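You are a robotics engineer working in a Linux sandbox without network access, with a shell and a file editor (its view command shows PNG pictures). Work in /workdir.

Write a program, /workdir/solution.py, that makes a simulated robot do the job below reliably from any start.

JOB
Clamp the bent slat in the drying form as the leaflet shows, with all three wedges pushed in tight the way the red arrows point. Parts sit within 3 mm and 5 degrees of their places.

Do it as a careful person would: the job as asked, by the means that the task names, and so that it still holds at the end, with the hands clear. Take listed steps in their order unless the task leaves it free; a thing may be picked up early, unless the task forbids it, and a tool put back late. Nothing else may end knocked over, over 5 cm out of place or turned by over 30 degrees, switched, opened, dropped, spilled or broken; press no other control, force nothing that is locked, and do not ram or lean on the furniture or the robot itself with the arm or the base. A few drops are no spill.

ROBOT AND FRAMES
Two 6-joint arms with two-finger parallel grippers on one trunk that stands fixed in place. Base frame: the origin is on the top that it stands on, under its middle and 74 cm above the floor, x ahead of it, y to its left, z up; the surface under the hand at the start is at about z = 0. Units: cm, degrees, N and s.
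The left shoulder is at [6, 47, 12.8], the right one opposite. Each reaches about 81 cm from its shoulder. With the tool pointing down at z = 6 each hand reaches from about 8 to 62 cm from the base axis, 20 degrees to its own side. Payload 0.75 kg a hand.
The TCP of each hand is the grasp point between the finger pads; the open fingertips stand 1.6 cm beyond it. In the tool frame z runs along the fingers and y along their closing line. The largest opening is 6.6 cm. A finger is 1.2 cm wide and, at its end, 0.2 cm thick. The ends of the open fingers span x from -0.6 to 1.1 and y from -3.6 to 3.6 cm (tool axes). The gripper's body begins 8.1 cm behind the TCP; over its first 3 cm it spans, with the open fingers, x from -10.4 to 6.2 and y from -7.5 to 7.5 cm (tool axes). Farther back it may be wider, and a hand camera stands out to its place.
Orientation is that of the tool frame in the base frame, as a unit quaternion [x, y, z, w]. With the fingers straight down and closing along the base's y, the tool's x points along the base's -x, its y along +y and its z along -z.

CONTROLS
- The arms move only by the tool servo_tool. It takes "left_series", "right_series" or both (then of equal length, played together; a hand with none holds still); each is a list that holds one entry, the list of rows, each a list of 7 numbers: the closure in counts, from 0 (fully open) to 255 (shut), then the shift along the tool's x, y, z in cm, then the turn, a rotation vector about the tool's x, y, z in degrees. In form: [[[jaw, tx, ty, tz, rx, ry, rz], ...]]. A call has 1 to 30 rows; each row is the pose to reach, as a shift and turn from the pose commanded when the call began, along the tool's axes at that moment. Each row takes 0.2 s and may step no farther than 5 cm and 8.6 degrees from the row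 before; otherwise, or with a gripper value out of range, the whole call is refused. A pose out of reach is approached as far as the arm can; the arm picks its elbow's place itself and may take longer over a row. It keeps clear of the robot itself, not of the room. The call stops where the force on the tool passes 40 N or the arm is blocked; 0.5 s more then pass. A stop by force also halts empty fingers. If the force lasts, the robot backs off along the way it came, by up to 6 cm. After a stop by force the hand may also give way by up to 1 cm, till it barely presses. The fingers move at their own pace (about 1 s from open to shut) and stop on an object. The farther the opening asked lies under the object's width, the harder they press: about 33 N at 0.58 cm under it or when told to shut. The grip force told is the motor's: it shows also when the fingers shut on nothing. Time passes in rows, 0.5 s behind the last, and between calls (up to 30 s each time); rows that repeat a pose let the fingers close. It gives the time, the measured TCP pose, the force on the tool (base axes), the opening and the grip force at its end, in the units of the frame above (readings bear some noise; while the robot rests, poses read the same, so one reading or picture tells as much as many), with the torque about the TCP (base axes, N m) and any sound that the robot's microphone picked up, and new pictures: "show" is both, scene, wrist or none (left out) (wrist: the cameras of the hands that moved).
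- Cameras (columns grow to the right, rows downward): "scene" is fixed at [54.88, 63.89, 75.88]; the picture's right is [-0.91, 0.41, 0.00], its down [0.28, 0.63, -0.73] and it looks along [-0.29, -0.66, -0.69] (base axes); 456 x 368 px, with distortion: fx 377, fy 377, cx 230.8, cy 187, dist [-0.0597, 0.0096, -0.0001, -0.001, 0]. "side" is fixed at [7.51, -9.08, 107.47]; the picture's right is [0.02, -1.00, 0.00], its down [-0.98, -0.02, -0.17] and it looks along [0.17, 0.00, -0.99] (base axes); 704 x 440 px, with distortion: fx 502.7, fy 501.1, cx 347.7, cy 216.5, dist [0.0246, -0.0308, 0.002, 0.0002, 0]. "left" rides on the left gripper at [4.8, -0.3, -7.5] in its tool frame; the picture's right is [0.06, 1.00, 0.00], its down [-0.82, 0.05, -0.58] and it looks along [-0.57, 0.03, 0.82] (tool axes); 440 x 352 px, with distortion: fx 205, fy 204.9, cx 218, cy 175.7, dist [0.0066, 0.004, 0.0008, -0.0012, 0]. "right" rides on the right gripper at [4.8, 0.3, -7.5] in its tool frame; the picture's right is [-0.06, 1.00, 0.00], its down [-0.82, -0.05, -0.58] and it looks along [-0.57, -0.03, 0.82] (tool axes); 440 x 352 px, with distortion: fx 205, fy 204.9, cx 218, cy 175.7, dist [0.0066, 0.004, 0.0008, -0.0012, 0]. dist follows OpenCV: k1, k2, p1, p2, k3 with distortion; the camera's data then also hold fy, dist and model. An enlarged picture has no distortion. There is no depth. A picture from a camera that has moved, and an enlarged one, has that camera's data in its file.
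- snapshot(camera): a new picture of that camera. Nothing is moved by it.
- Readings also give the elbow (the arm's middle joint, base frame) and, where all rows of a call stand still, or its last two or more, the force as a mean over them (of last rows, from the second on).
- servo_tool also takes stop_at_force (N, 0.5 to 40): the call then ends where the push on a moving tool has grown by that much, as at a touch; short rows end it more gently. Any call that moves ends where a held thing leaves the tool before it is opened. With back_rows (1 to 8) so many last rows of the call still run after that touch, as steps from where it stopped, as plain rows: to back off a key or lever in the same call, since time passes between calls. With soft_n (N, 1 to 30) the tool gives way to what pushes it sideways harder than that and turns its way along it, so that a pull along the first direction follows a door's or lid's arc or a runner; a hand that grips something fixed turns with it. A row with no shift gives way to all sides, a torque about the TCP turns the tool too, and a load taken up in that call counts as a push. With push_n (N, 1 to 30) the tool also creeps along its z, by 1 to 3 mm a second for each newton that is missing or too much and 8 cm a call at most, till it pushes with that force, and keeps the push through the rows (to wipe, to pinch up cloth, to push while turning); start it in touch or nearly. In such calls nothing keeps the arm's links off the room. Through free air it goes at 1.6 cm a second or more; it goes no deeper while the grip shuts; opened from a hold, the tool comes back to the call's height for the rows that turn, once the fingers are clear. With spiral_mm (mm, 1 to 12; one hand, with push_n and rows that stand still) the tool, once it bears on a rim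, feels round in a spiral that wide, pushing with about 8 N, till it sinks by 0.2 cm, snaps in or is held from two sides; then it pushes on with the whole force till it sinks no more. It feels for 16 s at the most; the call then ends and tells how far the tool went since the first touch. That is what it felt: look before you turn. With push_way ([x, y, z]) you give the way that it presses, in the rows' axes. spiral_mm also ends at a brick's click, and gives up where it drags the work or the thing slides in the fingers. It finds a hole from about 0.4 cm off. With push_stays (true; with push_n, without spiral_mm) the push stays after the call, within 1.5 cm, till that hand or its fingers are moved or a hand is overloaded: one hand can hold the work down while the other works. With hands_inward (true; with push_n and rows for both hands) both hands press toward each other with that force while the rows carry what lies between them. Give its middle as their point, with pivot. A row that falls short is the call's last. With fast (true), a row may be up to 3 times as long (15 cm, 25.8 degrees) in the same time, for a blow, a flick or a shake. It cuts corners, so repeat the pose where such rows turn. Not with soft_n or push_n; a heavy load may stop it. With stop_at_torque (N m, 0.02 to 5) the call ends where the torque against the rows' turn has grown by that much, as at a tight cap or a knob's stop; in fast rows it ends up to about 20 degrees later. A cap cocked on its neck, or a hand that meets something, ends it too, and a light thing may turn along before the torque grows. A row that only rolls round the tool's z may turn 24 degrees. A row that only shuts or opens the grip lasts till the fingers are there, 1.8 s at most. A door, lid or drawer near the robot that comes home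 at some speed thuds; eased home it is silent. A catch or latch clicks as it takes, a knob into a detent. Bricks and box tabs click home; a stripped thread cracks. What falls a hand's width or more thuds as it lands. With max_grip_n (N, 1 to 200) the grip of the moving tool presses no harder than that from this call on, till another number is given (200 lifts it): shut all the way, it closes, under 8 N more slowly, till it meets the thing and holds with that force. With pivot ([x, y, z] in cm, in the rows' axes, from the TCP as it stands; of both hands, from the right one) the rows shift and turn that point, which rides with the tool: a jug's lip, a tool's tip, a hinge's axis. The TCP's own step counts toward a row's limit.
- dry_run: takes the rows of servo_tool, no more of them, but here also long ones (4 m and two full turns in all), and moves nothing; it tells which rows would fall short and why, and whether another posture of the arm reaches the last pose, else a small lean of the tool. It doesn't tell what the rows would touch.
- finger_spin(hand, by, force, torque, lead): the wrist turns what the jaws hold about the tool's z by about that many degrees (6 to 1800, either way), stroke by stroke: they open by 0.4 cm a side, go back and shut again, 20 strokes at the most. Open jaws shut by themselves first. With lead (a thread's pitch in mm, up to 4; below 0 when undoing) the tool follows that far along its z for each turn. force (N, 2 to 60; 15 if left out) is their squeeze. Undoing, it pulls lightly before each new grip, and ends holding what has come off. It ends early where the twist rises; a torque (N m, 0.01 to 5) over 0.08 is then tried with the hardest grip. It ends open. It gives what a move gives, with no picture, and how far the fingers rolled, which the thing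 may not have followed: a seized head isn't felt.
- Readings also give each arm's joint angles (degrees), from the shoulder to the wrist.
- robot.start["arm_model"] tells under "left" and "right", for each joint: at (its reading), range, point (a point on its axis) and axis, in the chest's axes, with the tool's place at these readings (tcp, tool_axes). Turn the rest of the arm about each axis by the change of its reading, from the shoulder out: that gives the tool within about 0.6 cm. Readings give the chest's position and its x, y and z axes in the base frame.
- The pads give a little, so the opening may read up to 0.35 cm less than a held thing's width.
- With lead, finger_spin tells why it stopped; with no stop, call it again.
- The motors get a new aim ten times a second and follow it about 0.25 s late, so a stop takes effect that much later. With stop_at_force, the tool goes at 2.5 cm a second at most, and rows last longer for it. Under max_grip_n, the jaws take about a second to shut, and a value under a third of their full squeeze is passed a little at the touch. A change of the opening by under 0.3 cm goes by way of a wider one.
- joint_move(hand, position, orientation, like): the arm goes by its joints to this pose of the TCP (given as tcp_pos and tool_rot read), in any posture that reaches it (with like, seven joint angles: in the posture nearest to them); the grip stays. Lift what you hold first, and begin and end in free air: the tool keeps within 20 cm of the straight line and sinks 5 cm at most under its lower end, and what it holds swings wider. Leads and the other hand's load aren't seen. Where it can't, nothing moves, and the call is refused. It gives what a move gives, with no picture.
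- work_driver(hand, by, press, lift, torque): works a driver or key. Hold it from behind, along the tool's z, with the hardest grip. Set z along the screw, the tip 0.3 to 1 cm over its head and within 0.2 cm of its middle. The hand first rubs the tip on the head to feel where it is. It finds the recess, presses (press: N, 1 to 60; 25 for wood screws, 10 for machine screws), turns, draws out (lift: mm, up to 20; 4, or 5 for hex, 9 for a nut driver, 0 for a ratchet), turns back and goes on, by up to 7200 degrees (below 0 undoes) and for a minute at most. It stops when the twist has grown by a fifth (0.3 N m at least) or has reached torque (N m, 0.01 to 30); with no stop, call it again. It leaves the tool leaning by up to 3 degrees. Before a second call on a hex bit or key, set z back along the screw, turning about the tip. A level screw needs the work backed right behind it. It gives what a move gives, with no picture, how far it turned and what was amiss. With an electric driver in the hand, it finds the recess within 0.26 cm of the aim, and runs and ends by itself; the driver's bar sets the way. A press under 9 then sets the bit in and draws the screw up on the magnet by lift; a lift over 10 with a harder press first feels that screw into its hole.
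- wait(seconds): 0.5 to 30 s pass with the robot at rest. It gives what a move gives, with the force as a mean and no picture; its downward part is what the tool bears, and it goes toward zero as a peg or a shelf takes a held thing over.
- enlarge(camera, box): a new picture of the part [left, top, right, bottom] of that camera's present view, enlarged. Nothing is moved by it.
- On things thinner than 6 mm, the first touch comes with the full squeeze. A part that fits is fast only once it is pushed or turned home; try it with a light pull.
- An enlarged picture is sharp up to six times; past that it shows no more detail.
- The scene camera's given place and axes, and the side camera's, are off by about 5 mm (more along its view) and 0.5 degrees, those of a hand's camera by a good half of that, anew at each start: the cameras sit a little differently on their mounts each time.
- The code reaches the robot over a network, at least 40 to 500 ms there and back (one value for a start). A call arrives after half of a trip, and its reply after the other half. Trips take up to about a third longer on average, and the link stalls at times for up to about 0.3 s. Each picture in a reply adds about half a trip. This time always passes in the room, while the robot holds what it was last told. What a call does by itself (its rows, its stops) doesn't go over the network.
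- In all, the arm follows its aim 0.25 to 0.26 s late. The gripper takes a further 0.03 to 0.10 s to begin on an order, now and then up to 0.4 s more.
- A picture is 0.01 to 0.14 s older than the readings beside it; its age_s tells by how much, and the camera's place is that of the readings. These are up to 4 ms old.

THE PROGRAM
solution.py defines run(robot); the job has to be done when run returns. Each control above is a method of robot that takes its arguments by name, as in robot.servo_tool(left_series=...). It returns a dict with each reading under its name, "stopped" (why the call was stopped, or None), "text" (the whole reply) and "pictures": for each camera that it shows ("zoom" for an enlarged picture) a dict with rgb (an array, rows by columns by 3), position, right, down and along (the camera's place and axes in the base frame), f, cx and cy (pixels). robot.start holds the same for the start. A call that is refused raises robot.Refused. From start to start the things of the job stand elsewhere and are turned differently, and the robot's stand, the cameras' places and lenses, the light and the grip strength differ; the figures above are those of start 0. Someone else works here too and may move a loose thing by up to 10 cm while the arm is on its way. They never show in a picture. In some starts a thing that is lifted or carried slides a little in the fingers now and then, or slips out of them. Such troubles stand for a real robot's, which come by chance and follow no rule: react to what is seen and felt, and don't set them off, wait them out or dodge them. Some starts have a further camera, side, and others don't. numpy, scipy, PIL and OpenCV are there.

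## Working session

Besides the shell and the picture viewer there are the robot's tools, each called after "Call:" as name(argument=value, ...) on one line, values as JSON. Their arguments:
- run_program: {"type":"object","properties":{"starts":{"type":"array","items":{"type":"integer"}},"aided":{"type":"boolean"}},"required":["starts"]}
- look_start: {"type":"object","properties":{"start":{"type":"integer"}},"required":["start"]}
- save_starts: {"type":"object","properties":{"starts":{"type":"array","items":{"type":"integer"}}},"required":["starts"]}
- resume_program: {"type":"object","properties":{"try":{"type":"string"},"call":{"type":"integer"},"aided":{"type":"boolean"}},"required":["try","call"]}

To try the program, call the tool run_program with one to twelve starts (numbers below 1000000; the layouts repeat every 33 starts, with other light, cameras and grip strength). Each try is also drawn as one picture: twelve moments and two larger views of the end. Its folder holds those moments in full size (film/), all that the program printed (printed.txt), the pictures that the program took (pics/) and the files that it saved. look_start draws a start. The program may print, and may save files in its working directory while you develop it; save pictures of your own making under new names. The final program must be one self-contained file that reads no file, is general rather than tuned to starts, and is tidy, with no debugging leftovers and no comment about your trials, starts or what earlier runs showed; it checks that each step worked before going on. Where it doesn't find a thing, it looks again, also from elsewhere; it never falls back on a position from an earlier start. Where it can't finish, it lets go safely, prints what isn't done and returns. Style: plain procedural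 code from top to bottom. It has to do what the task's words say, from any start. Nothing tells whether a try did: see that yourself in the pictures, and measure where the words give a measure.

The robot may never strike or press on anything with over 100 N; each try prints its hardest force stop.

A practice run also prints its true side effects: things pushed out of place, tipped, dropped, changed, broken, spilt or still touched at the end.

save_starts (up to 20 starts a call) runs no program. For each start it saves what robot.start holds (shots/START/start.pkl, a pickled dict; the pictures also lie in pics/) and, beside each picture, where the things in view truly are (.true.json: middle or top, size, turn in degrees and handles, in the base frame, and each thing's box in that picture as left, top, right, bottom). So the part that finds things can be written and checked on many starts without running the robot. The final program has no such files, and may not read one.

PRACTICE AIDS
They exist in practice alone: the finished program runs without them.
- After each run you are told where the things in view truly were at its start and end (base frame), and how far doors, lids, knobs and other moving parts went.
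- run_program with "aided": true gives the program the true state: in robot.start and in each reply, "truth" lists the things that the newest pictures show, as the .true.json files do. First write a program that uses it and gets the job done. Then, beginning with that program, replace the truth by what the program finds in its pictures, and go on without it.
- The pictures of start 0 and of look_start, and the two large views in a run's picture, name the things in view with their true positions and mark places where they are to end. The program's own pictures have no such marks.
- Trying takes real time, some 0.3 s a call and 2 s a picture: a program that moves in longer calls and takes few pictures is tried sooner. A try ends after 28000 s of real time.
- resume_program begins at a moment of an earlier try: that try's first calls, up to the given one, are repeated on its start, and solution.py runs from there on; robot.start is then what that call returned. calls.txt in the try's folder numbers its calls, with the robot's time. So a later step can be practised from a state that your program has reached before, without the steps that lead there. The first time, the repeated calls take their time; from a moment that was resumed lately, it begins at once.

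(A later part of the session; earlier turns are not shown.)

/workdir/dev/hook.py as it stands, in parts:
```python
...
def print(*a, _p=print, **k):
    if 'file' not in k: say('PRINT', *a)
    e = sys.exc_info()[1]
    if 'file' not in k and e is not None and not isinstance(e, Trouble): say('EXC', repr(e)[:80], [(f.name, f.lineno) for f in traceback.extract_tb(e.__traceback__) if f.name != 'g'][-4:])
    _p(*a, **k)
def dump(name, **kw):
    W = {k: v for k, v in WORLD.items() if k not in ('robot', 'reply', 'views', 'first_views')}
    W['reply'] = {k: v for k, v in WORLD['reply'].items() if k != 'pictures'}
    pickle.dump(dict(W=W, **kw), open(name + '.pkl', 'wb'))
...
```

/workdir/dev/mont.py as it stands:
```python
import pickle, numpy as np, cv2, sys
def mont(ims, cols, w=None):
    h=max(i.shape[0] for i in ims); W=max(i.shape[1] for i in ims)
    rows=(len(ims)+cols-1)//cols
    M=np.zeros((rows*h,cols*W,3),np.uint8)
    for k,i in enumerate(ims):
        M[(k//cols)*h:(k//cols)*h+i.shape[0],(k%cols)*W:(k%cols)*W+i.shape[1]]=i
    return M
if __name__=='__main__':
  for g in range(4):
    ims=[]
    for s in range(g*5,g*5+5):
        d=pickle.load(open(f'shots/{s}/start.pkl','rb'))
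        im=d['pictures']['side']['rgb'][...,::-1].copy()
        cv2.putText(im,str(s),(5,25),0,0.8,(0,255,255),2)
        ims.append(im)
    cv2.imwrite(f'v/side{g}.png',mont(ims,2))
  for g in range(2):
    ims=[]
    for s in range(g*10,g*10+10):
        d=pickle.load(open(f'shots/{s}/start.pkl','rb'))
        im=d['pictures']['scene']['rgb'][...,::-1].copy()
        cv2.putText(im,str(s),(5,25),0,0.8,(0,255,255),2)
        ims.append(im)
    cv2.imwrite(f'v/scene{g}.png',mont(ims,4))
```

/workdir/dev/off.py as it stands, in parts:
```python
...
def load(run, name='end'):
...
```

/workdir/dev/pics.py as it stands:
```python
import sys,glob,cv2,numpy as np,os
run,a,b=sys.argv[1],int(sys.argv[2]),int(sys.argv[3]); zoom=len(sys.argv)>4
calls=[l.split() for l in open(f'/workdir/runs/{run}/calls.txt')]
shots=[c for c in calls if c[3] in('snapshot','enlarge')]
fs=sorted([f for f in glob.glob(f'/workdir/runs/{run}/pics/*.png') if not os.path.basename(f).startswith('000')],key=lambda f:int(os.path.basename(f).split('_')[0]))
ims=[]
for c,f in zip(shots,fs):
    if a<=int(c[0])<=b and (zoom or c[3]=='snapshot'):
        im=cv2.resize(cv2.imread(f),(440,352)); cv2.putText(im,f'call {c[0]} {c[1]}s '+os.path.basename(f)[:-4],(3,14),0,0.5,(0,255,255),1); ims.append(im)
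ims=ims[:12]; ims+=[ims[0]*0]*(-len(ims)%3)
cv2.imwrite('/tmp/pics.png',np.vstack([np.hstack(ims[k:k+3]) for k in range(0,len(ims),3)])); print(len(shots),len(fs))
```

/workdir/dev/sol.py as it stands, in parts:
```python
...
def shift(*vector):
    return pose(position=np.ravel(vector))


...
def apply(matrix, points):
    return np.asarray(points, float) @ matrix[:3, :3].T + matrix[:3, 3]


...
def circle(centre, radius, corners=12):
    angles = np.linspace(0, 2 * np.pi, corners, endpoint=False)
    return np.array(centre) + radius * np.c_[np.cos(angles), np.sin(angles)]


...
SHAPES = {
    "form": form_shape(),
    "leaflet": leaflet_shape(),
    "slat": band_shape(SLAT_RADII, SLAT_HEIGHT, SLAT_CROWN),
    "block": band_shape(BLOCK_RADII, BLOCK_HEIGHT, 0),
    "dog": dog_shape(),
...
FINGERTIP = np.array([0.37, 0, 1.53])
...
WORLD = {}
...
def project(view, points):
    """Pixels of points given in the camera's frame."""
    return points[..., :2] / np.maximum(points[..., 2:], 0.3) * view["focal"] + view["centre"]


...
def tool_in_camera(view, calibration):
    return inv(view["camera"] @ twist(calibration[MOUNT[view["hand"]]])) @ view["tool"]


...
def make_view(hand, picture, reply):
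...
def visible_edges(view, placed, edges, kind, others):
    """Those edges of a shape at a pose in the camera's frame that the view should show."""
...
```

View /tmp/a.png

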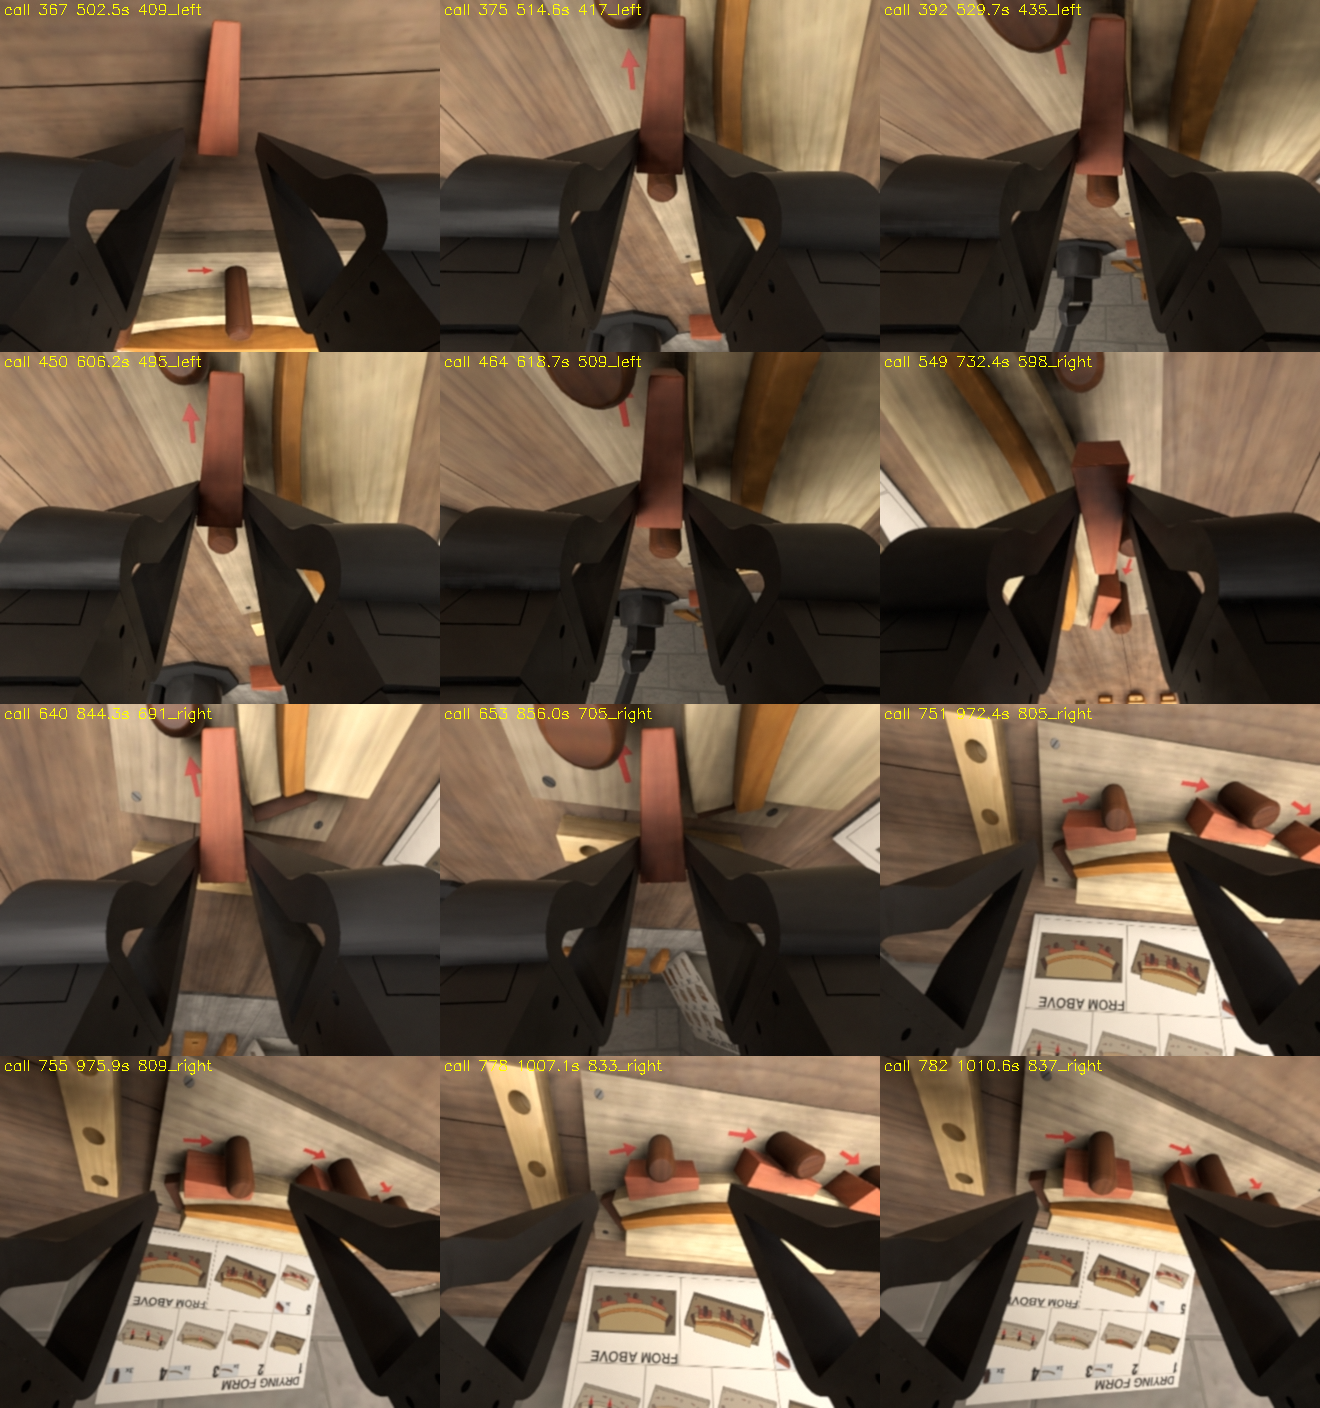

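```bash
cd /workdir && for n in 417_left 435_left 495_left 509_left 691_right 705_right; do python3 -c "
import json;d=json.load(open('runs/073_start161/pics/$n.json'));print('$n',{k:d[k] for k in d if k in('position','along')})"; done; sed -n 330,420p src/20_arm.py; awk '$1>=710 && $1<=752{printf "%s:%s%s ", $1, $2, substr($4,1,2)}' runs/073_start161/calls.txt; echo;  awk '$1>=318 && $1<=381{printf "%s:%s%s ", $1, $2, substr($4,1,2)}' runs/073_start161/calls.txt
```

```text
417_left {'position': [32.71, 8.13, 19.43], 'along': [-0.2277, -0.5403, -0.8102]}
435_left {'position': [33.91, 10.98, 13.81], 'along': [-0.3192, -0.7963, -0.5138]}
495_left {'position': [32.75, 8.32, 19.59], 'along': [-0.2288, -0.5411, -0.8093]}
509_left {'position': [33.99, 11.13, 13.74], 'along': [-0.3359, -0.7973, -0.5014]}
691_right {'position': [33.3, -13.4, 19.73], 'along': [0.0722, -0.5651, -0.8219]}
705_right {'position': [32.82, -9.73, 14.62], 'along': [0.1301, -0.8404, -0.5262]}
        yield way_through(legs[0] + legs[1][::-1])


def would_follow(hand, way):
    """Asks the robot whether it would follow a way without falling short."""
    start, offsets = inv(WORLD["arms"][hand]["command"]), WORLD["calibration"][OFFSETS[hand]]
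    rows = [[0, *map(float, untwist(start @ forward(hand, inverse(hand, tool) - offsets)))]
            for tool in way[::len(way) // 30 + 1]]
    return "fall short" not in WORLD["robot"].dry_run(**{hand + "_series": [rows]})["text"]


def plan_way(hand, goal, ask):
    """The first simple way to the goal that keeps clear of everything, or else the clearest."""
    start = tool_pose(hand)
    width = max(opening(hand), WORLD["arms"][hand]["jaw"])
    wanted = min(2.0, clearance(hand, start, width) - 0.2, clearance(hand, goal, width) - 0.2)
    slack = min(0, joint_margin(hand, start), joint_margin(hand, goal)) - 2
    best, ends = (-np.inf, None), (way_state(hand, start), way_state(hand, goal))
    for way in itertools.chain(simple_ways(hand, *ends), ways_round_trunk(hand, *ends)):
        gap = np.inf
        for tool in way:
            near_end = min(norm(tool[:3, 3] - end[:3, 3]) for end in (start, goal))
            gap = min(gap, clearance(hand, tool, width) - min(2.0, wanted + 0.15 * near_end),
                      (joint_margin(hand, tool) - slack) / 3)
            if gap < best[0]:
                break
        if ask and gap > max(best[0], -2.0) and not would_follow(hand, way):
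            gap = min(gap, 0) - 1.9
        if gap >= 0:
            return way
        best = max(best, (gap, way), key=lambda entry: entry[0])
    if best[0] < -2.0:
        raise Trouble(f"the {hand} arm finds no clear way")
    return best[1]


def travel(hand, goal):
    """Goes to a pose in free air; after falling short, by a way that the robot says it can follow."""
    for attempt in range(3):
        get_in_step(hand)
        stopped = drive(hand, plan_way(hand, goal, attempt > 0))["stopped"]
        if stopped:
            raise Trouble(f"the {hand} arm was stopped on its way: {stopped}")
        get_in_step(hand)
        miss = untwist(inv(goal) @ tool_pose(hand))
        if norm(miss[:3]) < 1.8 and norm(miss[3:]) < 4:
            return
    WORLD["shunned"].append((hand, goal))
    raise Trouble(f"the {hand} arm doesn't get to where it was sent")


def parking_pose(hand):
    side = np.sign(SHOULDER[hand][1])
    return pose(pointing_down(-20 * side), (30, 42 * side, 28))


def park(hand):
    if norm(tool_pose(hand)[:3, 3] - parking_pose(hand)[:3, 3]) > 3:
        travel(hand, parking_pose(hand))
710:923.0se 711:924.6se 712:924.7sn 713:924.8en 714:929.6se 715:930.7se 716:933.1se 717:933.2sn 718:933.3en 719:935.0se 720:936.4se 721:936.4sn 722:936.5en 723:937.6se 724:938.6se 725:939.5se 726:940.9se 727:942.5se 728:945.5se 729:945.5sn 730:945.6en 731:946.8se 732:947.9se 733:948.9se 734:949.9se 735:950.8se 736:951.8se 737:952.7se 738:953.7se 739:954.7se 740:955.6se 741:956.6se 742:957.5se 743:958.5se 744:960.5se 745:961.4se 746:962.4se 747:964.2se 748:966.3se 749:968.1se 750:972.3se 751:972.4sn 752:972.5en 
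318:436.1en 319:437.2se 320:438.2se 321:440.5se 322:447.2se 323:448.6se 324:448.6sn 325:448.7en 326:450.5se 327:452.1se 328:452.8se 329:453.8se 330:454.8se 331:455.7se 332:456.7se 333:458.9se 334:461.0se 335:463.4se 336:465.2se 337:466.0jo 338:469.6se 339:469.6sn 340:470.9se 341:476.5se 342:476.6sn 343:478.1se 344:480.5se 345:480.5sn 346:481.9se 347:482.9se 348:482.9sn 349:484.4se 350:486.2se 351:486.2sn 352:486.4en 353:487.8se 354:490.0se 355:490.0sn 356:490.2en 357:491.6se 358:493.3se 359:493.3sn 360:493.5en 361:496.2se 362:499.2se 363:499.3sn 364:499.4en 365:501.1se 366:502.5se 367:502.5sn 368:502.6en 369:503.7se 370:504.7se 371:505.6se 372:507.2se 373:508.8se 374:514.5se 375:514.6sn 376:514.7en 377:516.9se 378:517.9se 379:518.6se 380:519.4se 381:520.1se 
```

```bash
cd /workdir && grep -n "def fit_edges" -A62 src/30_views.py; grep -n "def make_view" -A40 src/30_views.py; cat dev/inhand2.py | head -40; ls runs/06[3-8]_*/end.pkl runs/071*/end.pkl | wc -l
```

```text
118:def fit_edges(views, kind, edges, place, prior, covariance, reach, others=(), guess=None):
119-    """Fits numbers to the edges in the views; place(numbers, view) is the shape's pose in that camera's frame.
120-
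121-    The search narrows from reach (cm). Gives the numbers, their covariance, the share of the visible edges that
122-    were found where the fit puts them, and the number of those.
123-    """
124-    numbers, information = np.array(prior if guess is None else guess, float), inv(covariance)
125-    for narrowing in (1, 0.7, 0.45, 0.3, 0.15, 0, 0):
126-        matches = []
127-        for view in views:
128-            placed = place(numbers, view)
129-            shown = visible_edges(view, placed, edges, kind, others)
130-            if len(shown):
131-                scale = view["focal"][0] / np.median(apply(placed, shown[:, :3])[:, 2])
132-                pixels = 2.0 + scale * max(0.08, reach * narrowing)
133-                matches.append((view, match_edges(view, placed, shown, round(pixels)), pixels))
134-        if not matches:
135-            return np.array(prior, float), covariance, 0.0, 0
136-
137-        def misses(trial):
138-            return np.concatenate([(project(view, apply(place(trial, view), match["points"])) * match["across"]).sum(1)
139-                                   - match["at"] for view, match, _ in matches])
140-
141-        trust, noise = (np.concatenate([match[key] for _, match, _ in matches]) for key in ("trust", "noise"))
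142-        soft = np.concatenate([np.full(len(match["at"]), 0.25 * pixels) for _, match, pixels in matches])
143-        miss = misses(numbers)
144-        slope = np.array([misses(numbers + nudge) - miss for nudge in 1e-3 * np.eye(len(numbers))]).T * 1e3
145-        change = np.zeros(len(numbers))
146-        for _ in range(6):
147-            weight = trust / (1 + ((miss + slope @ change) / soft) ** 2) / noise ** 2 / 4
148-            total = slope.T @ (slope * weight[:, None]) + information
149-            change = -np.linalg.solve(total, slope.T @ (weight * miss) + information @ (numbers - prior))
150-        numbers = numbers + change
151-    good = (abs(miss + slope @ change) < 1.8 * noise) & (trust > 0.3)
152-    return numbers, inv(total), good.mean(), int(good.sum())
153-
154-
155-# ---------------------------------------------------------------- calibration on the fingers and the form
156-
157-def recalibrate(view, kind, edges, place, slack, reach, others=(), guess=None):
158-    """Fits the calibration, and six numbers for what it doesn't explain in this one view."""
159-    count = len(WORLD["calibration"])
160-    covariance = np.diag(np.r_[np.zeros(count), slack] ** 2)
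161-    covariance[:count, :count] = WORLD["covariance"]
162-    prior = np.r_[WORLD["calibration"], np.zeros(6)]
163-    guess = prior if guess is None else np.r_[guess, np.zeros(6)]
164-    numbers, covariance, share, found = fit_edges(
165-        [view], kind, edges, lambda trial, _: twist(trial[count:]) @ place(trial[:count]),
166-        prior, covariance, reach, others, guess)
167-    return numbers[:count], covariance[:count, :count], share, found
168-
169-
170-def calibrate_on_fingers(view):
171-    """The fingertips show how the camera truly sits on its hand."""
172-    edges = []
173-    for side in (1, -1):
174-        near, far = (np.array([x, side * (view["opening"] / 2 - 0.01), 1.526]) for x in (0.86, -0.115))
175-        for start, way in ((near, far - near), (far, 3 * np.array([-0.357, side * 0.098, -1])),
176-                           (near + [0, side * 0.15, 0], 2.5 * np.array([0.204, side * 0.425, -1]))):
177-            edges += [[*(start + way * share), *unit(way), 0, 0, -1, 0, 0, 1] for share in np.linspace(0.1, 0.9, 11)]
178-    numbers, covariance, share, _ = recalibrate(view, None, np.array(edges), lambda trial: tool_in_camera(view, trial),
179-                                                [0.05, 0.05, 0.06, 0.01, 0.01, 0.01], 0.5)
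180-    if share > 0.7:
44:def make_view(hand, picture, reply):
45-    rgb, focal = picture["rgb"], np.array([picture["f"], picture.get("fy", picture["f"])])
46-    matrix = np.array([[focal[0], 0, picture["cx"]], [0, focal[1], picture["cy"]], [0, 0, 1]])
47-    maps = cv2.initUndistortRectifyMap(matrix, np.array(picture.get("dist", np.zeros(5)), float), None, matrix,
48-                                       rgb.shape[1::-1], cv2.CV_32FC1)
49-    rgb = cv2.remap(rgb.astype(np.float32), *maps, cv2.INTER_LINEAR, borderMode=cv2.BORDER_REPLICATE)
50-    log = np.log(cv2.GaussianBlur(rgb, (0, 0), 0.7) + 6)
51-    axes = Rotation.from_matrix(np.c_[picture["right"], picture["down"], picture["along"]]).as_matrix()
52-    view = {"hand": hand, "focal": focal, "centre": matrix[:2, 2], "camera": pose(axes, picture["position"]),
53-            "tool": read_pose(hand, reply), "joints": inverse(hand, read_pose(hand, reply)),
54-            "opening": reply[hand + "_grip_width"], "drift": np.eye(4), "channels": log[..., ::-1],
55-            "features": np.dstack([log.mean(2), log[..., 0] - log[..., 1], log[..., 1] - log[..., 2]])}
56-    view["mask"] = finger_mask(view)
57-    return view
58-
59-
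60-def look(hand):
61-    return make_view(hand, WORLD["robot"].snapshot(camera=hand)["pictures"][hand], WORLD["reply"])
62-
63-
64-def look_closely(view, points):
65-    """An enlarged view around points of the base frame, or None where they are out of the picture."""
66-    size = np.array(view["mask"].shape[::-1])
67-    pixels = np.clip(project(view, apply(inv(camera_pose(view)), points)), 0, size - 1)
68-    half = size / 2 * np.clip((np.ptp(pixels, axis=0) / size).max() * 1.5, 0.2, 1)
69-    if np.ptp(pixels, axis=0).min() < 2 or half[0] > 0.42 * size[0]:
70-        return None
71-    middle = np.clip((pixels.min(0) + pixels.max(0)) / 2, half, size - half)
72-    box = [int(value) for value in np.r_[middle - half, middle + half]]
73-    picture = WORLD["robot"].enlarge(camera=view["hand"], box=box)["pictures"]["zoom"]
74-    return {**make_view(view["hand"], picture, WORLD["reply"]), "drift": view["drift"]}
75-
76-
77-# ---------------------------------------------------------------- fitting a shape's edges
78-
79-def visible_edges(view, placed, edges, kind, others):
80-    """Those edges of a shape at a pose in the camera's frame that the view should show."""
81-    eye = inv(placed)[:3, 3]
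82-    towards = unit(eye - edges[:, :3])
83-    first, second = (towards * edges[:, 6:9]).sum(1), (towards * edges[:, 9:]).sum(1)
84-    sharp = (edges[:, 6:9] * edges[:, 9:]).sum(1) < 0.7
import sys; sys.path.insert(0,'/workdir/dev')
from off import *
d=pickle.load(open(f'/workdir/runs/{sys.argv[1]}/end.pkl','rb')); WORLD.update(d['W']); ims=[]
for k in map(int,sys.argv[3:]):
    hand,pic,rep=d['views'][k]; v=make_view(hand,pic,rep); v['id']=k; kind=sys.argv[2]
    first=[placed for kd,pl,share,n in d['fits'] for i,placed in pl if i==k and kd==kind][0]
    C=tool_in_camera(v,WORLD['calibration']); start=inv(C)@first; tip=shift(FINGERTIP)
    print('gravity in tool',-v['tool'][2,:3],'start',start[:3,3],start[:3,2])
    res=[]
    for x,z,a in itertools.product((-1.2,-.6,0,.6,1.2),(-.8,0,.8,1.6),(-10,0,10)):
        f=fit_edges([v],kind,SHAPES[kind]['edges'],lambda t,s:C@tip@twist(t)@inv(tip)@start,np.r_[x,0,z,0,a,0],np.diag(np.square([0.3,0.06,0.3,2,4,2])),0.45)
        res.append(f)
    for f in sorted(res,key=lambda f:-f[2]*f[3]**.5)[:6]: print(k,f[0],'%.2f'%f[2],f[3])
38
```

```bash
cd /workdir && python3 - <<'EOF'
import glob,re,numpy as np
for f in sorted(glob.glob('runs/06[3-8]_*/out.txt')+glob.glob('runs/071_*/out.txt')):
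    kind=None
    for l in open(f):
        if 'PICK' in l: kind=l.split()[2]; pk=l
        if 'in hand' in l and 'PRINT' not in l:
            ch=np.array(re.findall(r'\[([^\]]*)\]',l)[-1].split(),float)
            if abs(ch[4])>5 or np.hypot(ch[0],ch[2])>0.7: print(f[5:18],l.split()[0],kind,pk.split()[-3:], re.findall(r'v\[.*?n \d+',l)[0], ch.round(1))
EOF
```

```text
063_start126/ 113.3 slat ['90.0', 'tilt', '7.0'] v[23] share 0.98 n 41 [ 0.1  0.   1.   0.7  1.9 -0. ]
063_start126/ 943.5 wedge ['102.2', 'tilt', '0.0'] v[139] share 1.00 n 37 [  0.   -0.    0.   -0.4 -10.1  -2.1]
063_start127/ 264.9 dog ['179.7', 'tilt', '24.0'] v[42] share 0.89 n 55 [ 0.1  0.  -0.3 -0.6 -9.6  0.2]
063_start132/ 424.2 dog ['179.4', 'tilt', '12.0'] v[70] share 0.90 n 56 [  0.3  -0.    1.1   0.3 -12.7   0.1]
063_start330/ 225.2 slat ['-90.7', 'tilt', '14.0'] v[37] share 0.97 n 39 [-0.3 -0.   1.4  1.9 -3.7 -0.7]
063_start330/ 323.4 block ['-90.7', 'tilt', '14.0'] v[43] share 0.98 n 45 [-0.2 -0.   0.7  2.2 -0.2  0.4]
063_start330/ 434.5 dog ['-120.7', 'tilt', '24.0'] v[58] share 0.90 n 61 [-0.1 -0.   0.2 -0.1  8.2  0.1]
063_start330/ 535.0 dog ['179.3', 'tilt', '12.0'] v[82] share 0.95 n 57 [ 0.3 -0.   0.5 -0.4 -9.   0.1]
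063_start358/ 176.5 slat ['-90.4', 'tilt', '14.0'] v[35] share 1.00 n 41 [-0.4  0.1  1.4  0.8 -1.1  0.1]
063_start391/ 212.6 block ['-90.3', 'tilt', '14.0'] v[29] share 0.94 n 51 [-0.2  0.1  0.9  1.7 -0.6  0.2]
063_start391/ 313.2 dog ['179.7', 'tilt', '24.0'] v[42] share 0.90 n 55 [  0.5  -0.    0.2  -1.3 -16.7   0.3]
063_start391/ 424.0 dog ['179.7', 'tilt', '12.0'] v[66] share 0.92 n 56 [  0.3   0.    1.1   0.4 -12.    0.1]
066_start1003 302.7 dog ['-120.0', 'tilt', '24.0'] v[42] share 0.92 n 57 [  0.5   0.    0.5  -0.8 -15.9   0.5]
066_start1003 390.8 dog ['-45.0', 'tilt', '12.0'] v[62] share 0.93 n 54 [-0.2 -0.1  0.7 -0.1 -2.7  0.2]
066_start1003 405.8 dog ['-45.0', 'tilt', '12.0'] v[66] share 0.94 n 62 [-0.5  0.   1.8 -0.4  0.2 -0.4]
066_start1003 602.6 wedge ['84.2', 'tilt', '0.0'] v[92] share 0.94 n 47 [-0.3  0.   0.3 -1.6 23.4  0.1]
066_start1004 338.7 dog ['-104.7', 'tilt', '24.0'] v[42] share 0.91 n 60 [  0.4   0.    0.5   0.2 -11.3   0.2]
066_start1004 397.5 dog ['-179.7', 'tilt', '12.0'] v[54] share 0.98 n 58 [ 0.1  0.   0.3 -0.  -5.8  0. ]
066_start1004 450.1 dog ['-179.7', 'tilt', '12.0'] v[66] share 0.95 n 57 [ 0.1  0.   0.4 -0.8 -5.7  0.2]
066_start1004 796.1 wedge ['102.5', 'tilt', '0.0'] v[110] share 0.92 n 44 [-0.1  0.   0.2  1.2 11.6  0.3]
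066_start1011 458.6 dog ['-179.3', 'tilt', '12.0'] v[72] share 0.94 n 59 [ 0.2  0.   0.4  0.3 -5.6 -0.1]
066_start1016 304.3 dog ['-119.2', 'tilt', '24.0'] v[42] share 0.96 n 66 [ 0.2 -0.   0.2 -0.4 -6.6  0. ]
066_start1016 406.0 dog ['-179.2', 'tilt', '12.0'] v[66] share 0.93 n 57 [ 0.3 -0.   0.6 -0.2 -9.6  0. ]
066_start1016 712.0 wedge ['103.0', 'tilt', '0.0'] v[112] share 0.97 n 37 [  0.   -0.1  -0.2  -0.7 -21.8  -1.7]
066_start358/ 106.4 slat ['-90.3', 'tilt', '14.0'] v[23] share 1.00 n 42 [-0.2  0.   0.7  0.4 -1.7 -1. ]
066_start358/ 288.6 dog ['179.7', 'tilt', '24.0'] v[42] share 0.88 n 56 [  0.4  -0.    0.3  -0.2 -14.2  -0.2]
066_start358/ 383.8 dog ['179.7', 'tilt', '12.0'] v[66] share 0.89 n 57 [  0.4   0.    0.8  -0.3 -11.6   0.2]
068_start1011 894.8 wedge ['102.8', 'tilt', '0.0'] v[126] share 0.96 n 46 [ 0.1  0.  -0.3 -0.   9.7  1.9]
068_start1020 466.2 dog ['150.4', 'tilt', '54.0'] v[72] share 0.87 n 61 [  0.3  -0.1  -0.5  -0.7 -19.2   0.2]
068_start1020 817.3 wedge ['102.6', 'tilt', '0.0'] v[120] share 0.85 n 55 [-0.  -0.  -0.  -0.2 11.9 -0.3]
068_start1023 529.4 dog ['135.0', 'tilt', '45.0'] v[75] share 0.85 n 88 [ 0.6 -0.1  0.5  0.  13.3  0.3]
068_start1024 493.1 dog ['-104.9', 'tilt', '54.0'] v[72] share 0.80 n 51 [  0.3   0.    0.    1.9 -25.9  -1.5]
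068_start1024 793.7 wedge ['102.3', 'tilt', '8.0'] v[116] share 0.89 n 58 [-0.1 -0.   0.2  1.4 17.5 -0.7]
068_start1025 259.7 block ['-89.7', 'tilt', '21.0'] v[32] share 1.00 n 45 [-0.4  0.   0.9  2.2  1.6 -0.4]
068_start1025 423.8 dog ['-179.7', 'tilt', '12.0'] v[57] share 0.98 n 60 [ 0.2  0.   0.3  0.2 -6.1 -0. ]
068_start1025 545.2 dog ['-179.7', 'tilt', '54.0'] v[77] share 0.88 n 58 [  0.3  -0.   -0.5   0.2 -18.5  -0.2]
068_start1026 341.4 dog ['180.0', 'tilt', '12.0'] v[44] share 0.98 n 60 [ 0.2  0.   0.5 -1.  -8.8  0.1]
068_start1026 353.6 dog ['180.0', 'tilt', '12.0'] v[46] share 0.98 n 60 [-0.4  0.  -0.4  0.2 12.3  0.1]
068_start1026 370.1 dog ['180.0', 'tilt', '12.0'] v[50] share 0.90 n 54 [ 0.3 -0.   0.4 -1.  -8.9  0.2]
068_start1026 488.8 dog ['180.0', 'tilt', '54.0'] v[74] share 0.83 n 59 [  0.2   0.   -0.4   0.8 -13.3  -0.7]
068_start1028 317.0 dog ['-180.0', 'tilt', '12.0'] v[48] share 0.95 n 54 [ 0.1  0.   0.3 -1.5 -5.7  0.1]
068_start1028 408.3 dog ['-180.0', 'tilt', '24.0'] v[72] share 0.94 n 58 [ 0.1  0.   0.3 -0.2 -5.6  0.4]
068_start1029 459.9 dog ['-119.9', 'tilt', '12.0'] v[67] share 0.97 n 59 [ 0.1 -0.   0.4  1.  -5.9 -0.2]
068_start1029 502.8 dog ['-179.9', 'tilt', '24.0'] v[79] share 0.97 n 60 [  0.5   0.    1.    0.6 -14.   -0.1]
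068_start1031 151.0 slat ['-89.6', 'tilt', '14.0'] v[26] share 1.00 n 36 [-0.3 -0.   0.8  0.4 -2.6 -1.2]
068_start1031 429.8 dog ['-179.6', 'tilt', '12.0'] v[69] share 0.92 n 54 [ 0.1 -0.   0.3  0.1 -6.   0.2]
068_start1031 739.8 wedge ['102.5', 'tilt', '0.0'] v[113] share 0.98 n 55 [-0.1  0.  -0.1 -0.8  8.9  2.5]
068_start1034 289.1 dog ['-104.9', 'tilt', '24.0'] v[42] share 0.90 n 56 [  0.3  -0.    0.5   0.2 -11.5  -0. ]
068_start1034 383.7 dog ['-179.9', 'tilt', '12.0'] v[66] share 0.92 n 58 [  0.3  -0.    0.6  -0.1 -11.4  -0.1]
068_start1036 395.2 dog ['-120.1', 'tilt', '24.0'] v[53] share 0.92 n 59 [ 0.2  0.   0.2  0.2 -6.6 -0.2]
068_start1036 499.1 dog ['-45.1', 'tilt', '12.0'] v[77] share 0.93 n 64 [ -0.7  -0.1   1.5   1.4 -19.5   0.2]
068_start1036 703.0 wedge ['84.2', 'tilt', '0.0'] v[103] share 0.90 n 44 [-0.2 -0.  -0.  -1.  23.6  1.1]
068_start1039 271.8 block ['-89.2', 'tilt', '21.0'] v[31] share 1.00 n 44 [-0.3  0.1  0.7  1.9  0.   0.9]
068_start1039 639.2 dog ['-179.2', 'tilt', '54.0'] v[77] share 0.81 n 57 [  0.2   0.   -0.2   0.  -12.6   0.2]
071_start1016 740.7 wedge ['102.9', 'tilt', '0.0'] v[112] share 0.97 n 37 [  0.   -0.   -0.1  -0.2 -18.   -2.1]
071_start1034 377.0 dog ['-179.9', 'tilt', '12.0'] v[66] share 0.92 n 59 [ 0.3 -0.   0.5  0.4 -8.9 -0. ]
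071_start1039 460.9 block ['-89.2', 'tilt', '21.0'] v[45] share 0.98 n 48 [-0.5  0.1  1.2  1.4 -0.6  0.4]
071_start126/ 307.3 dog ['-105.0', 'tilt', '24.0'] v[42] share 0.86 n 57 [ 0.2 -0.   0.3 -0.3 -6.6  0.1]
071_start126/ 363.3 dog ['-150.0', 'tilt', '12.0'] v[54] share 0.97 n 58 [  0.3   0.    0.6   0.6 -10.1   0.1]
071_start126/ 458.5 dog ['-180.0', 'tilt', '54.0'] v[72] share 0.92 n 67 [  0.7  -0.1   0.1   0.6 -11.1  -1.2]
071_start126/ 460.9 dog ['-180.0', 'tilt', '54.0'] v[74] share 0.73 n 52 [ -0.1   0.1  -0.1  -0.7 -10.1   1.4]
071_start126/ 831.3 wedge ['102.2', 'tilt', '0.0'] v[122] share 1.00 n 38 [  0.1  -0.   -0.   -0.5 -10.   -2.2]
071_start330/ 351.6 dog ['-120.6', 'tilt', '24.0'] v[44] share 0.94 n 58 [  0.3  -0.    0.6  -0.4 -13.    0.2]
071_start330/ 407.8 dog ['-120.6', 'tilt', '12.0'] v[56] share 0.95 n 60 [ 0.1 -0.   0.3  0.5 -6.  -0.2]
071_start330/ 457.3 dog ['179.4', 'tilt', '12.0'] v[68] share 0.87 n 55 [ 0.2  0.   0.4  0.  -5.6  0.2]
```

```bash
cd /workdir && cat > dev/inhand3.py <<'EOF'
import sys,glob,re; sys.path.insert(0,'/workdir/dev')
from off import *
part=int(sys.argv[1]); out=[]
for f in sorted(glob.glob('/workdir/runs/06[3-8]_*/out.txt')+glob.glob('/workdir/runs/071_*/out.txt'))[part::2]:
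    todo=[]; kind=None
    for l in open(f):
        if 'PICK' in l: kind=l.split()[2]; pk=l
        if 'in hand' in l and 'PRINT' not in l and kind=='wedge':
            todo.append((int(re.findall(r'v\[(\d+)',l)[0]),pk.split()[-1]))
    if not todo: continue
    d=pickle.load(open(f.replace('out.txt','end.pkl'),'rb'))
    for k,tilt in todo:
        fs=[(placed,share,n) for kd,pl,share,n in d['fits'] for i,placed in pl if i==k and kd=='wedge']
        if len(fs)!=20: continue
        WORLD.update(d['W']); hand,pic,rep=d['views'][k]
        out.append(dict(run=f.split('/')[-2],k=k,tilt=tilt,fits=fs,view=(hand,pic,rep),cal=d['W']['calibration']))
pickle.dump(out,open(f'/tmp/wh{part}.pkl','wb')); print(len(out))
EOF
python3 dev/inhand3.py 0 & python3 dev/inhand3.py 1; wait; cat dev/off.py
```

```text
43
48
import sys, pickle, json, importlib
sys.path.insert(0,'/workdir/dev')
import numpy as np, cv2
import sol as S
from sol import *
from mont import mont
np.set_printoptions(precision=2, suppress=True, linewidth=200)
def load(run, name='end'):
    d=pickle.load(open(f'/workdir/runs/{run}/{name}.pkl','rb'))
    WORLD.clear(); WORLD.update(d['W'])
    vs=[]
    for k,(hand,pic,rep) in enumerate(d['views']):
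        v=make_view(hand,pic,rep); v['id']=k; v['pic']=pic; v['reply']=rep
        f=np.array([pic['f'],pic.get('fy',pic['f'])]); M=np.array([[f[0],0,pic['cx']],[0,f[1],pic['cy']],[0,0,1]])
        v['rgb']=cv2.undistort(pic['rgb'],M,np.array(pic.get('dist',np.zeros(5)),float))
        vs.append(v)
    return d,vs
def bgr(v,sc=1):
    im=v['rgb'][...,::-1].copy()
    if sc!=1: im=cv2.resize(im,None,fx=sc,fy=sc,interpolation=cv2.INTER_CUBIC if sc>1 else cv2.INTER_AREA)
    cv2.putText(im,str(v['id']),(3,14),0,0.5,(0,255,255),1)
    return im
def draw(im,v,thing,sc=1,col=(0,255,0),others=()):
    placed=inv(camera_pose(v))@thing['pose']
    if 'edges' in SHAPES[thing['kind']]:
        e=visible_edges(v,placed,SHAPES[thing['kind']]['edges'],thing['kind'],others)
    else: e=SHAPES[thing['kind']]['skin']
    if not len(e): return
    p=apply(placed,e[:,:3]); p=p[p[:,2]>1]
    for u in project(v,p):
        if abs(u).max()<5000: cv2.circle(im,tuple(np.int32((u+0.5)*sc*16-8)),10,col,-1,cv2.LINE_AA,4)
KIND={'bent slat':'slat','curved clamping block':'block','bench dog':'dog','wedge':'wedge','dog stand':'stand','leaflet':'leaflet'}
def truth_things(T):
    out=[]
    for t in T:
        k=KIND.get(t['name']); c=np.array(t['centre'],float); y=t['yaw']
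        if not k: continue
        if k=='slat': P=pose(rot_z(y+90),c)@shift(-1.64,0,0)
        if k=='block': P=pose(rot_z(y+90),c)@shift(-1.7,0,0)
        if k=='wedge': P=pose(rot_z(y+180),c)
        if k=='stand': P=pose(rot_z(y+90),c)
        if k=='dog': P=pose(rot_z(y-90)@rot_y(t.get('tilt',0)),c)
        if k=='leaflet': P=pose(rot_z(y+90)@rot_x(90),[c[0],c[1],0])@shift(-9.65,0,0)
        out.append({'kind':k,'pose':P,'t':t})
    return out
```

```bash
cd /workdir && cat > dev/inhand4.py <<'EOF'
import sys; sys.path.insert(0,'/workdir/dev')
from off import *
from scipy.spatial.transform import Rotation as R
D=pickle.load(open('/tmp/wh0.pkl','rb'))+pickle.load(open('/tmp/wh1.pkl','rb'))
WORLD.update(pickle.load(open('/workdir/runs/071_start136/end.pkl','rb'))['W'])
ims=[]
for e in sorted(D,key=lambda e:e['run']):
    hand,pic,rep=e['view']; WORLD['calibration']=e['cal']; v=make_view(hand,pic,rep); C=tool_in_camera(v,e['cal'])
    P=[inv(C)@f[0] for f in e['fits']]
    tip=shift(FINGERTIP)
    ang=[np.degrees(np.arctan2(p[0,2]*np.sign(p[2,2]),abs(p[2,2]))) for p in P]
    sc=[f[1]*f[2]**.5 for f in e['fits']]
    b=int(np.argmax(sc[:10])); z=2
    if abs(ang[b]-ang[z])>4 or len(sys.argv)>1:
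        print(e['run'],e['k'],'tilt',e['tilt'],' | '.join('%5.1f s%.2f n%d'%(ang[i],*e['fits'][i][1:]) for i in range(5)), '|| best %.1f ratio %.2f'%(ang[b],sc[b]/sc[z]))
        im=cv2.cvtColor(pic['rgb'],cv2.COLOR_RGB2BGR).copy()
        for i,col in ((z,(0,255,0)),(b,(255,0,255))):
            placed=e['fits'][i][0]; ed=visible_edges(v,placed,SHAPES['wedge']['edges'],'wedge',())
            for u in project(v,apply(placed,ed[:,:3])): cv2.circle(im,tuple(np.int32(u+.5)),1,col,-1)
        cv2.putText(im,e['run'][4:]+' %d'%e['k'],(3,14),0,.5,(0,255,255),1); ims.append(cv2.resize(im,(440,352)))
ims=ims[:12]; ims+=[ims[0]*0]*(-len(ims)%3)
cv2.imwrite('/tmp/a.png',np.vstack([np.hstack(ims[k:k+3]) for k in range(0,len(ims),3)]))
EOF
python3 dev/inhand4.py
```

```text
063_start126 139 tilt 0.0 -22.0 s0.84 n32 | -10.3 s1.00 n37 |   2.2 s1.00 n36 |   6.8 s1.00 n35 |  23.0 s0.82 n42 || best -10.3 ratio 1.01
066_start1003 92 tilt 0.0 -21.2 s0.97 n37 | -11.2 s1.00 n37 |  -1.1 s1.00 n37 |   7.7 s0.94 n33 |  22.2 s0.87 n46 || best 23.3 ratio 1.06
066_start1004 110 tilt 0.0 -20.2 s0.91 n30 | -10.7 s1.00 n33 |   0.5 s1.00 n32 |   8.4 s1.00 n35 |  24.0 s0.91 n42 || best 23.4 ratio 1.06
066_start1016 112 tilt 0.0 -21.7 s0.97 n37 | -10.1 s0.91 n30 |  -0.1 s0.87 n27 |  10.1 s0.89 n31 |  24.8 s0.81 n35 || best -21.7 ratio 1.31
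068_start1011 126 tilt 0.0 -23.1 s0.92 n33 | -12.0 s0.92 n34 |  -0.5 s1.00 n35 |   9.6 s0.96 n46 |  22.8 s0.87 n46 || best 9.6 ratio 1.10
068_start1020 106 tilt 8.0 -25.3 s0.97 n37 | -17.8 s0.97 n36 |  -5.6 s1.00 n37 |   1.5 s1.00 n35 |  16.5 s0.79 n45 || best -22.8 ratio 1.01
068_start1020 120 tilt 0.0 -24.0 s0.84 n32 | -11.5 s0.89 n32 |   2.2 s1.00 n34 |  11.7 s0.85 n55 |  22.2 s0.84 n52 || best 11.7 ratio 1.08
068_start1024 116 tilt 8.0 -27.1 s0.89 n34 | -17.8 s0.95 n36 |  -8.1 s0.94 n34 |   2.3 s1.00 n34 |   9.5 s0.89 n58 || best 9.5 ratio 1.23
068_start1031 113 tilt 0.0 -24.6 s0.89 n32 | -10.5 s0.81 n30 |   3.7 s1.00 n34 |   9.2 s0.98 n55 |  22.8 s0.85 n44 || best 9.2 ratio 1.25
068_start1034 92 tilt 16.0 -37.9 s0.78 n32 | -22.6 s0.95 n39 | -17.0 s0.95 n39 | -12.8 s1.00 n41 |  -0.9 s0.42 n32 || best -12.8 ratio 1.08
068_start1036 103 tilt 0.0 -21.8 s0.95 n36 | -11.8 s0.94 n34 |   0.5 s0.94 n33 |   7.4 s0.94 n33 |  23.5 s0.85 n46 || best 23.5 ratio 1.07
071_start1016 112 tilt 0.0 -20.2 s0.95 n36 | -10.1 s0.88 n28 |  -0.1 s0.88 n29 |  10.5 s0.86 n31 |  24.8 s0.77 n34 || best -18.1 ratio 1.25
071_start1034 92 tilt 16.0 -37.2 s0.69 n29 | -22.2 s0.97 n39 | -17.1 s0.95 n38 | -12.7 s1.00 n41 |  -2.2 s0.42 n32 || best -12.7 ratio 1.09
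071_start126 122 tilt 0.0 -20.8 s0.87 n33 | -10.1 s1.00 n38 |   2.3 s1.00 n37 |   7.2 s1.00 n37 |  23.9 s0.84 n43 || best -10.1 ratio 1.01
```

View /tmp/a.png

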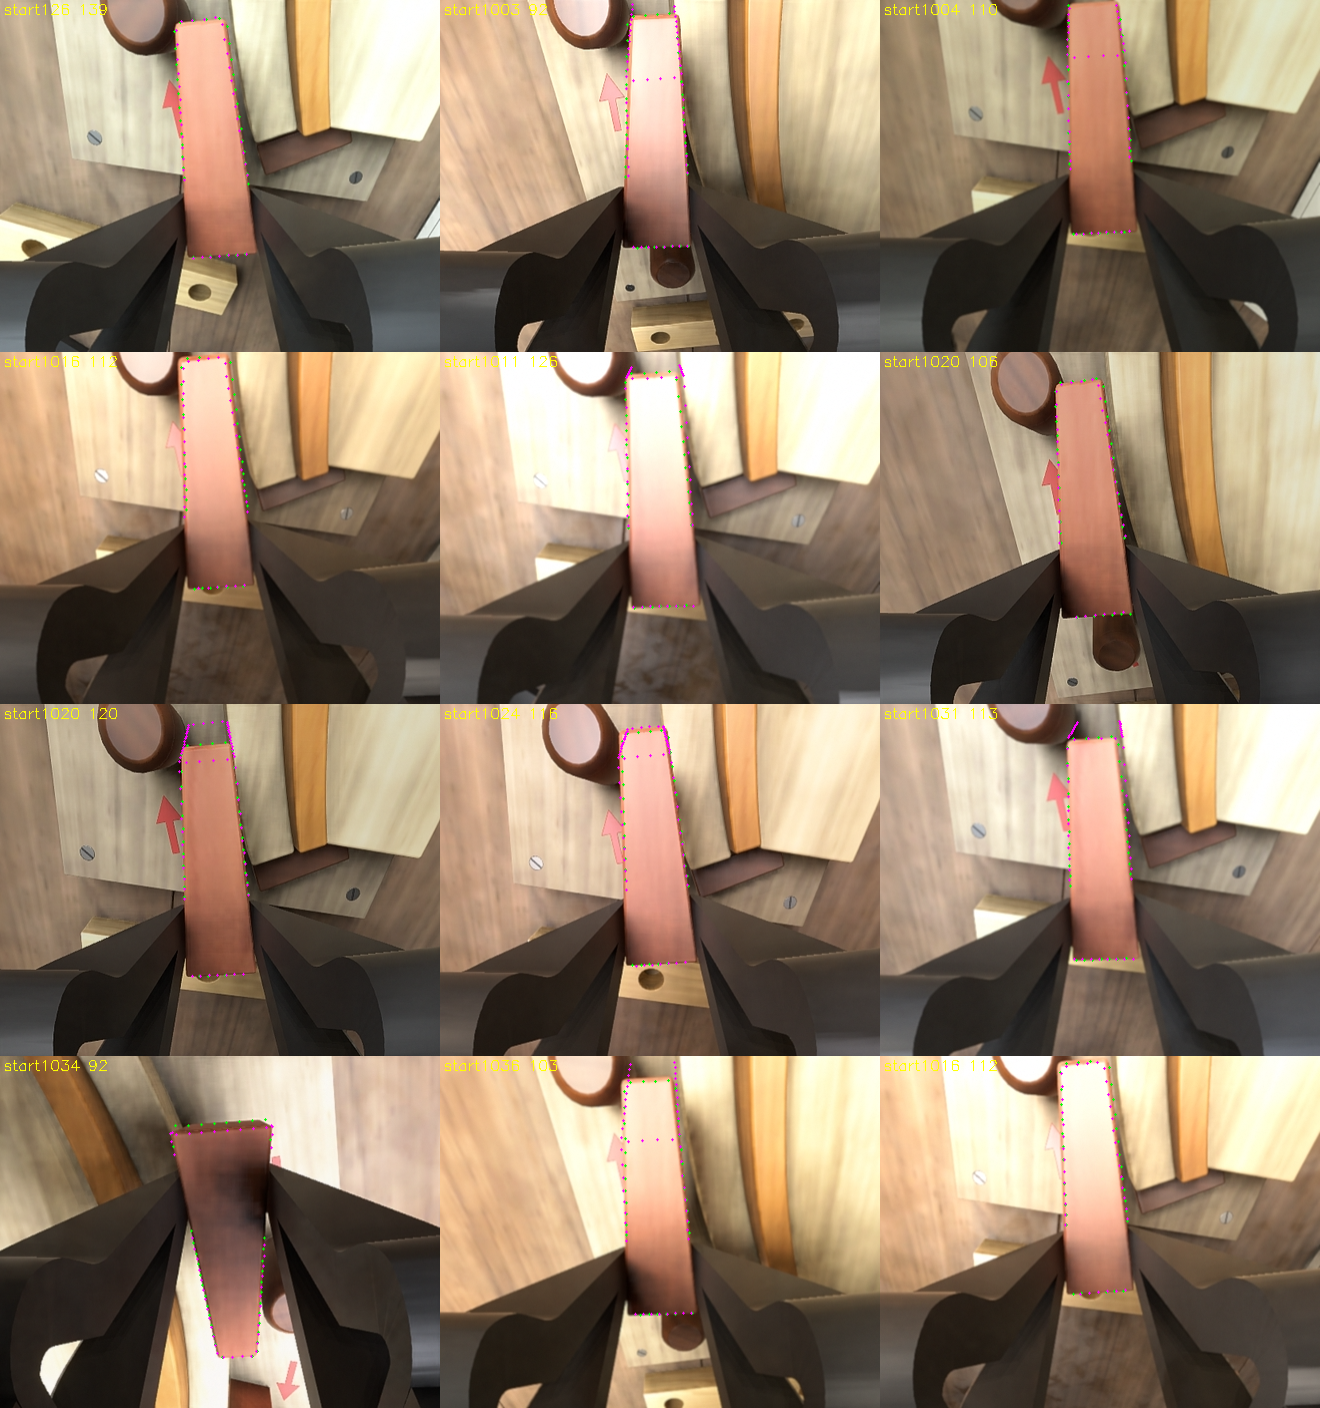

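```bash
cd /workdir && awk '$1>=370 && $1<=500 && $4=="snapshot"{printf "%s@%s ", $1,$2}' runs/073_start160/calls.txt; echo; awk '$1>=380 && $1<=500{printf "%s:%s%s ", $1, $2, substr($4,1,2)}' runs/073_start160/calls.txt; echo; awk '$1>=120 && $1<=240 && $4=="snapshot"{printf "%s@%s ", $1,$2}' runs/073_start157/calls.txt; python3 dev/pics.py 073_start160 385 470; cp /tmp/pics.png /tmp/a.png; python3 dev/pics.py 073_start157 125 175; cp /tmp/pics.png /tmp/b.png
```

```text
379@560.1 383@564.5 388@577.4 392@581.2 406@600.2 409@606.6 412@612.2 415@615.7 418@619.6 422@623.5 426@627.8 432@637.2 436@641.6 441@654.1 445@658.0 458@676.6 461@683.8 464@688.9 467@692.4 470@696.1 474@700.0 478@704.2 484@713.7 488@718.3 493@730.8 497@734.7 
380:560.5en 381:562.0se 382:564.4se 383:564.5sn 384:564.9en 385:570.0se 386:571.9se 387:577.2se 388:577.4sn 389:577.7en 390:579.5se 391:581.0se 392:581.2sn 393:581.5en 394:582.5se 395:583.6se 396:584.7se 397:585.9se 398:587.6se 399:589.3se 400:591.0se 401:593.5se 402:596.0se 403:597.8se 404:598.7jo 405:600.0se 406:600.2sn 407:601.6se 408:606.4se 409:606.6sn 410:608.3se 411:612.0se 412:612.2sn 413:613.8se 414:615.5se 415:615.7sn 416:617.5se 417:619.4se 418:619.6sn 419:619.9en 420:621.6se 421:623.3se 422:623.5sn 423:623.8en 424:625.6se 425:627.6se 426:627.8sn 427:628.1en 428:631.4se 429:632.7se 430:633.6jo 431:637.0se 432:637.2sn 433:637.5en 434:639.1se 435:641.4se 436:641.6sn 437:642.1en 438:647.3se 439:648.6se 440:653.9se 441:654.1sn 442:654.4en 443:656.3se 444:657.8se 445:658.0sn 446:658.3en 447:659.6se 448:660.7se 449:661.8se 450:663.4se 451:665.1se 452:666.8se 453:669.1se 454:671.6se 455:673.4se 456:674.3jo 457:676.4se 458:676.6sn 459:678.1se 460:683.6se 461:683.8sn 462:685.5se 463:688.7se 464:688.9sn 465:690.5se 466:692.2se 467:692.4sn 468:694.0se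 469:695.9se 470:696.1sn 471:696.5en 472:698.1se 473:699.8se 474:700.0sn 475:700.3en 476:702.0se 477:704.0se 478:704.2sn 479:704.6en 480:708.0se 481:709.2se 482:710.2jo 483:713.5se 484:713.7sn 485:714.0en 486:715.6se 487:718.0se 488:718.3sn 489:718.6en 490:724.0se 491:725.3se 492:730.6se 493:730.8sn 494:731.1en 495:733.1se 496:734.5se 497:734.7sn 498:735.0en 499:736.3se 500:737.4se 
120@204.2 131@221.6 134@225.2 147@243.0 150@247.2 154@257.5 158@264.5 161@269.9 164@274.5 167@283.0 170@286.7 180@298.0 195@319.3 199@329.6 226@369.6 231@384.4 235@388.2 180 180
152 152
```

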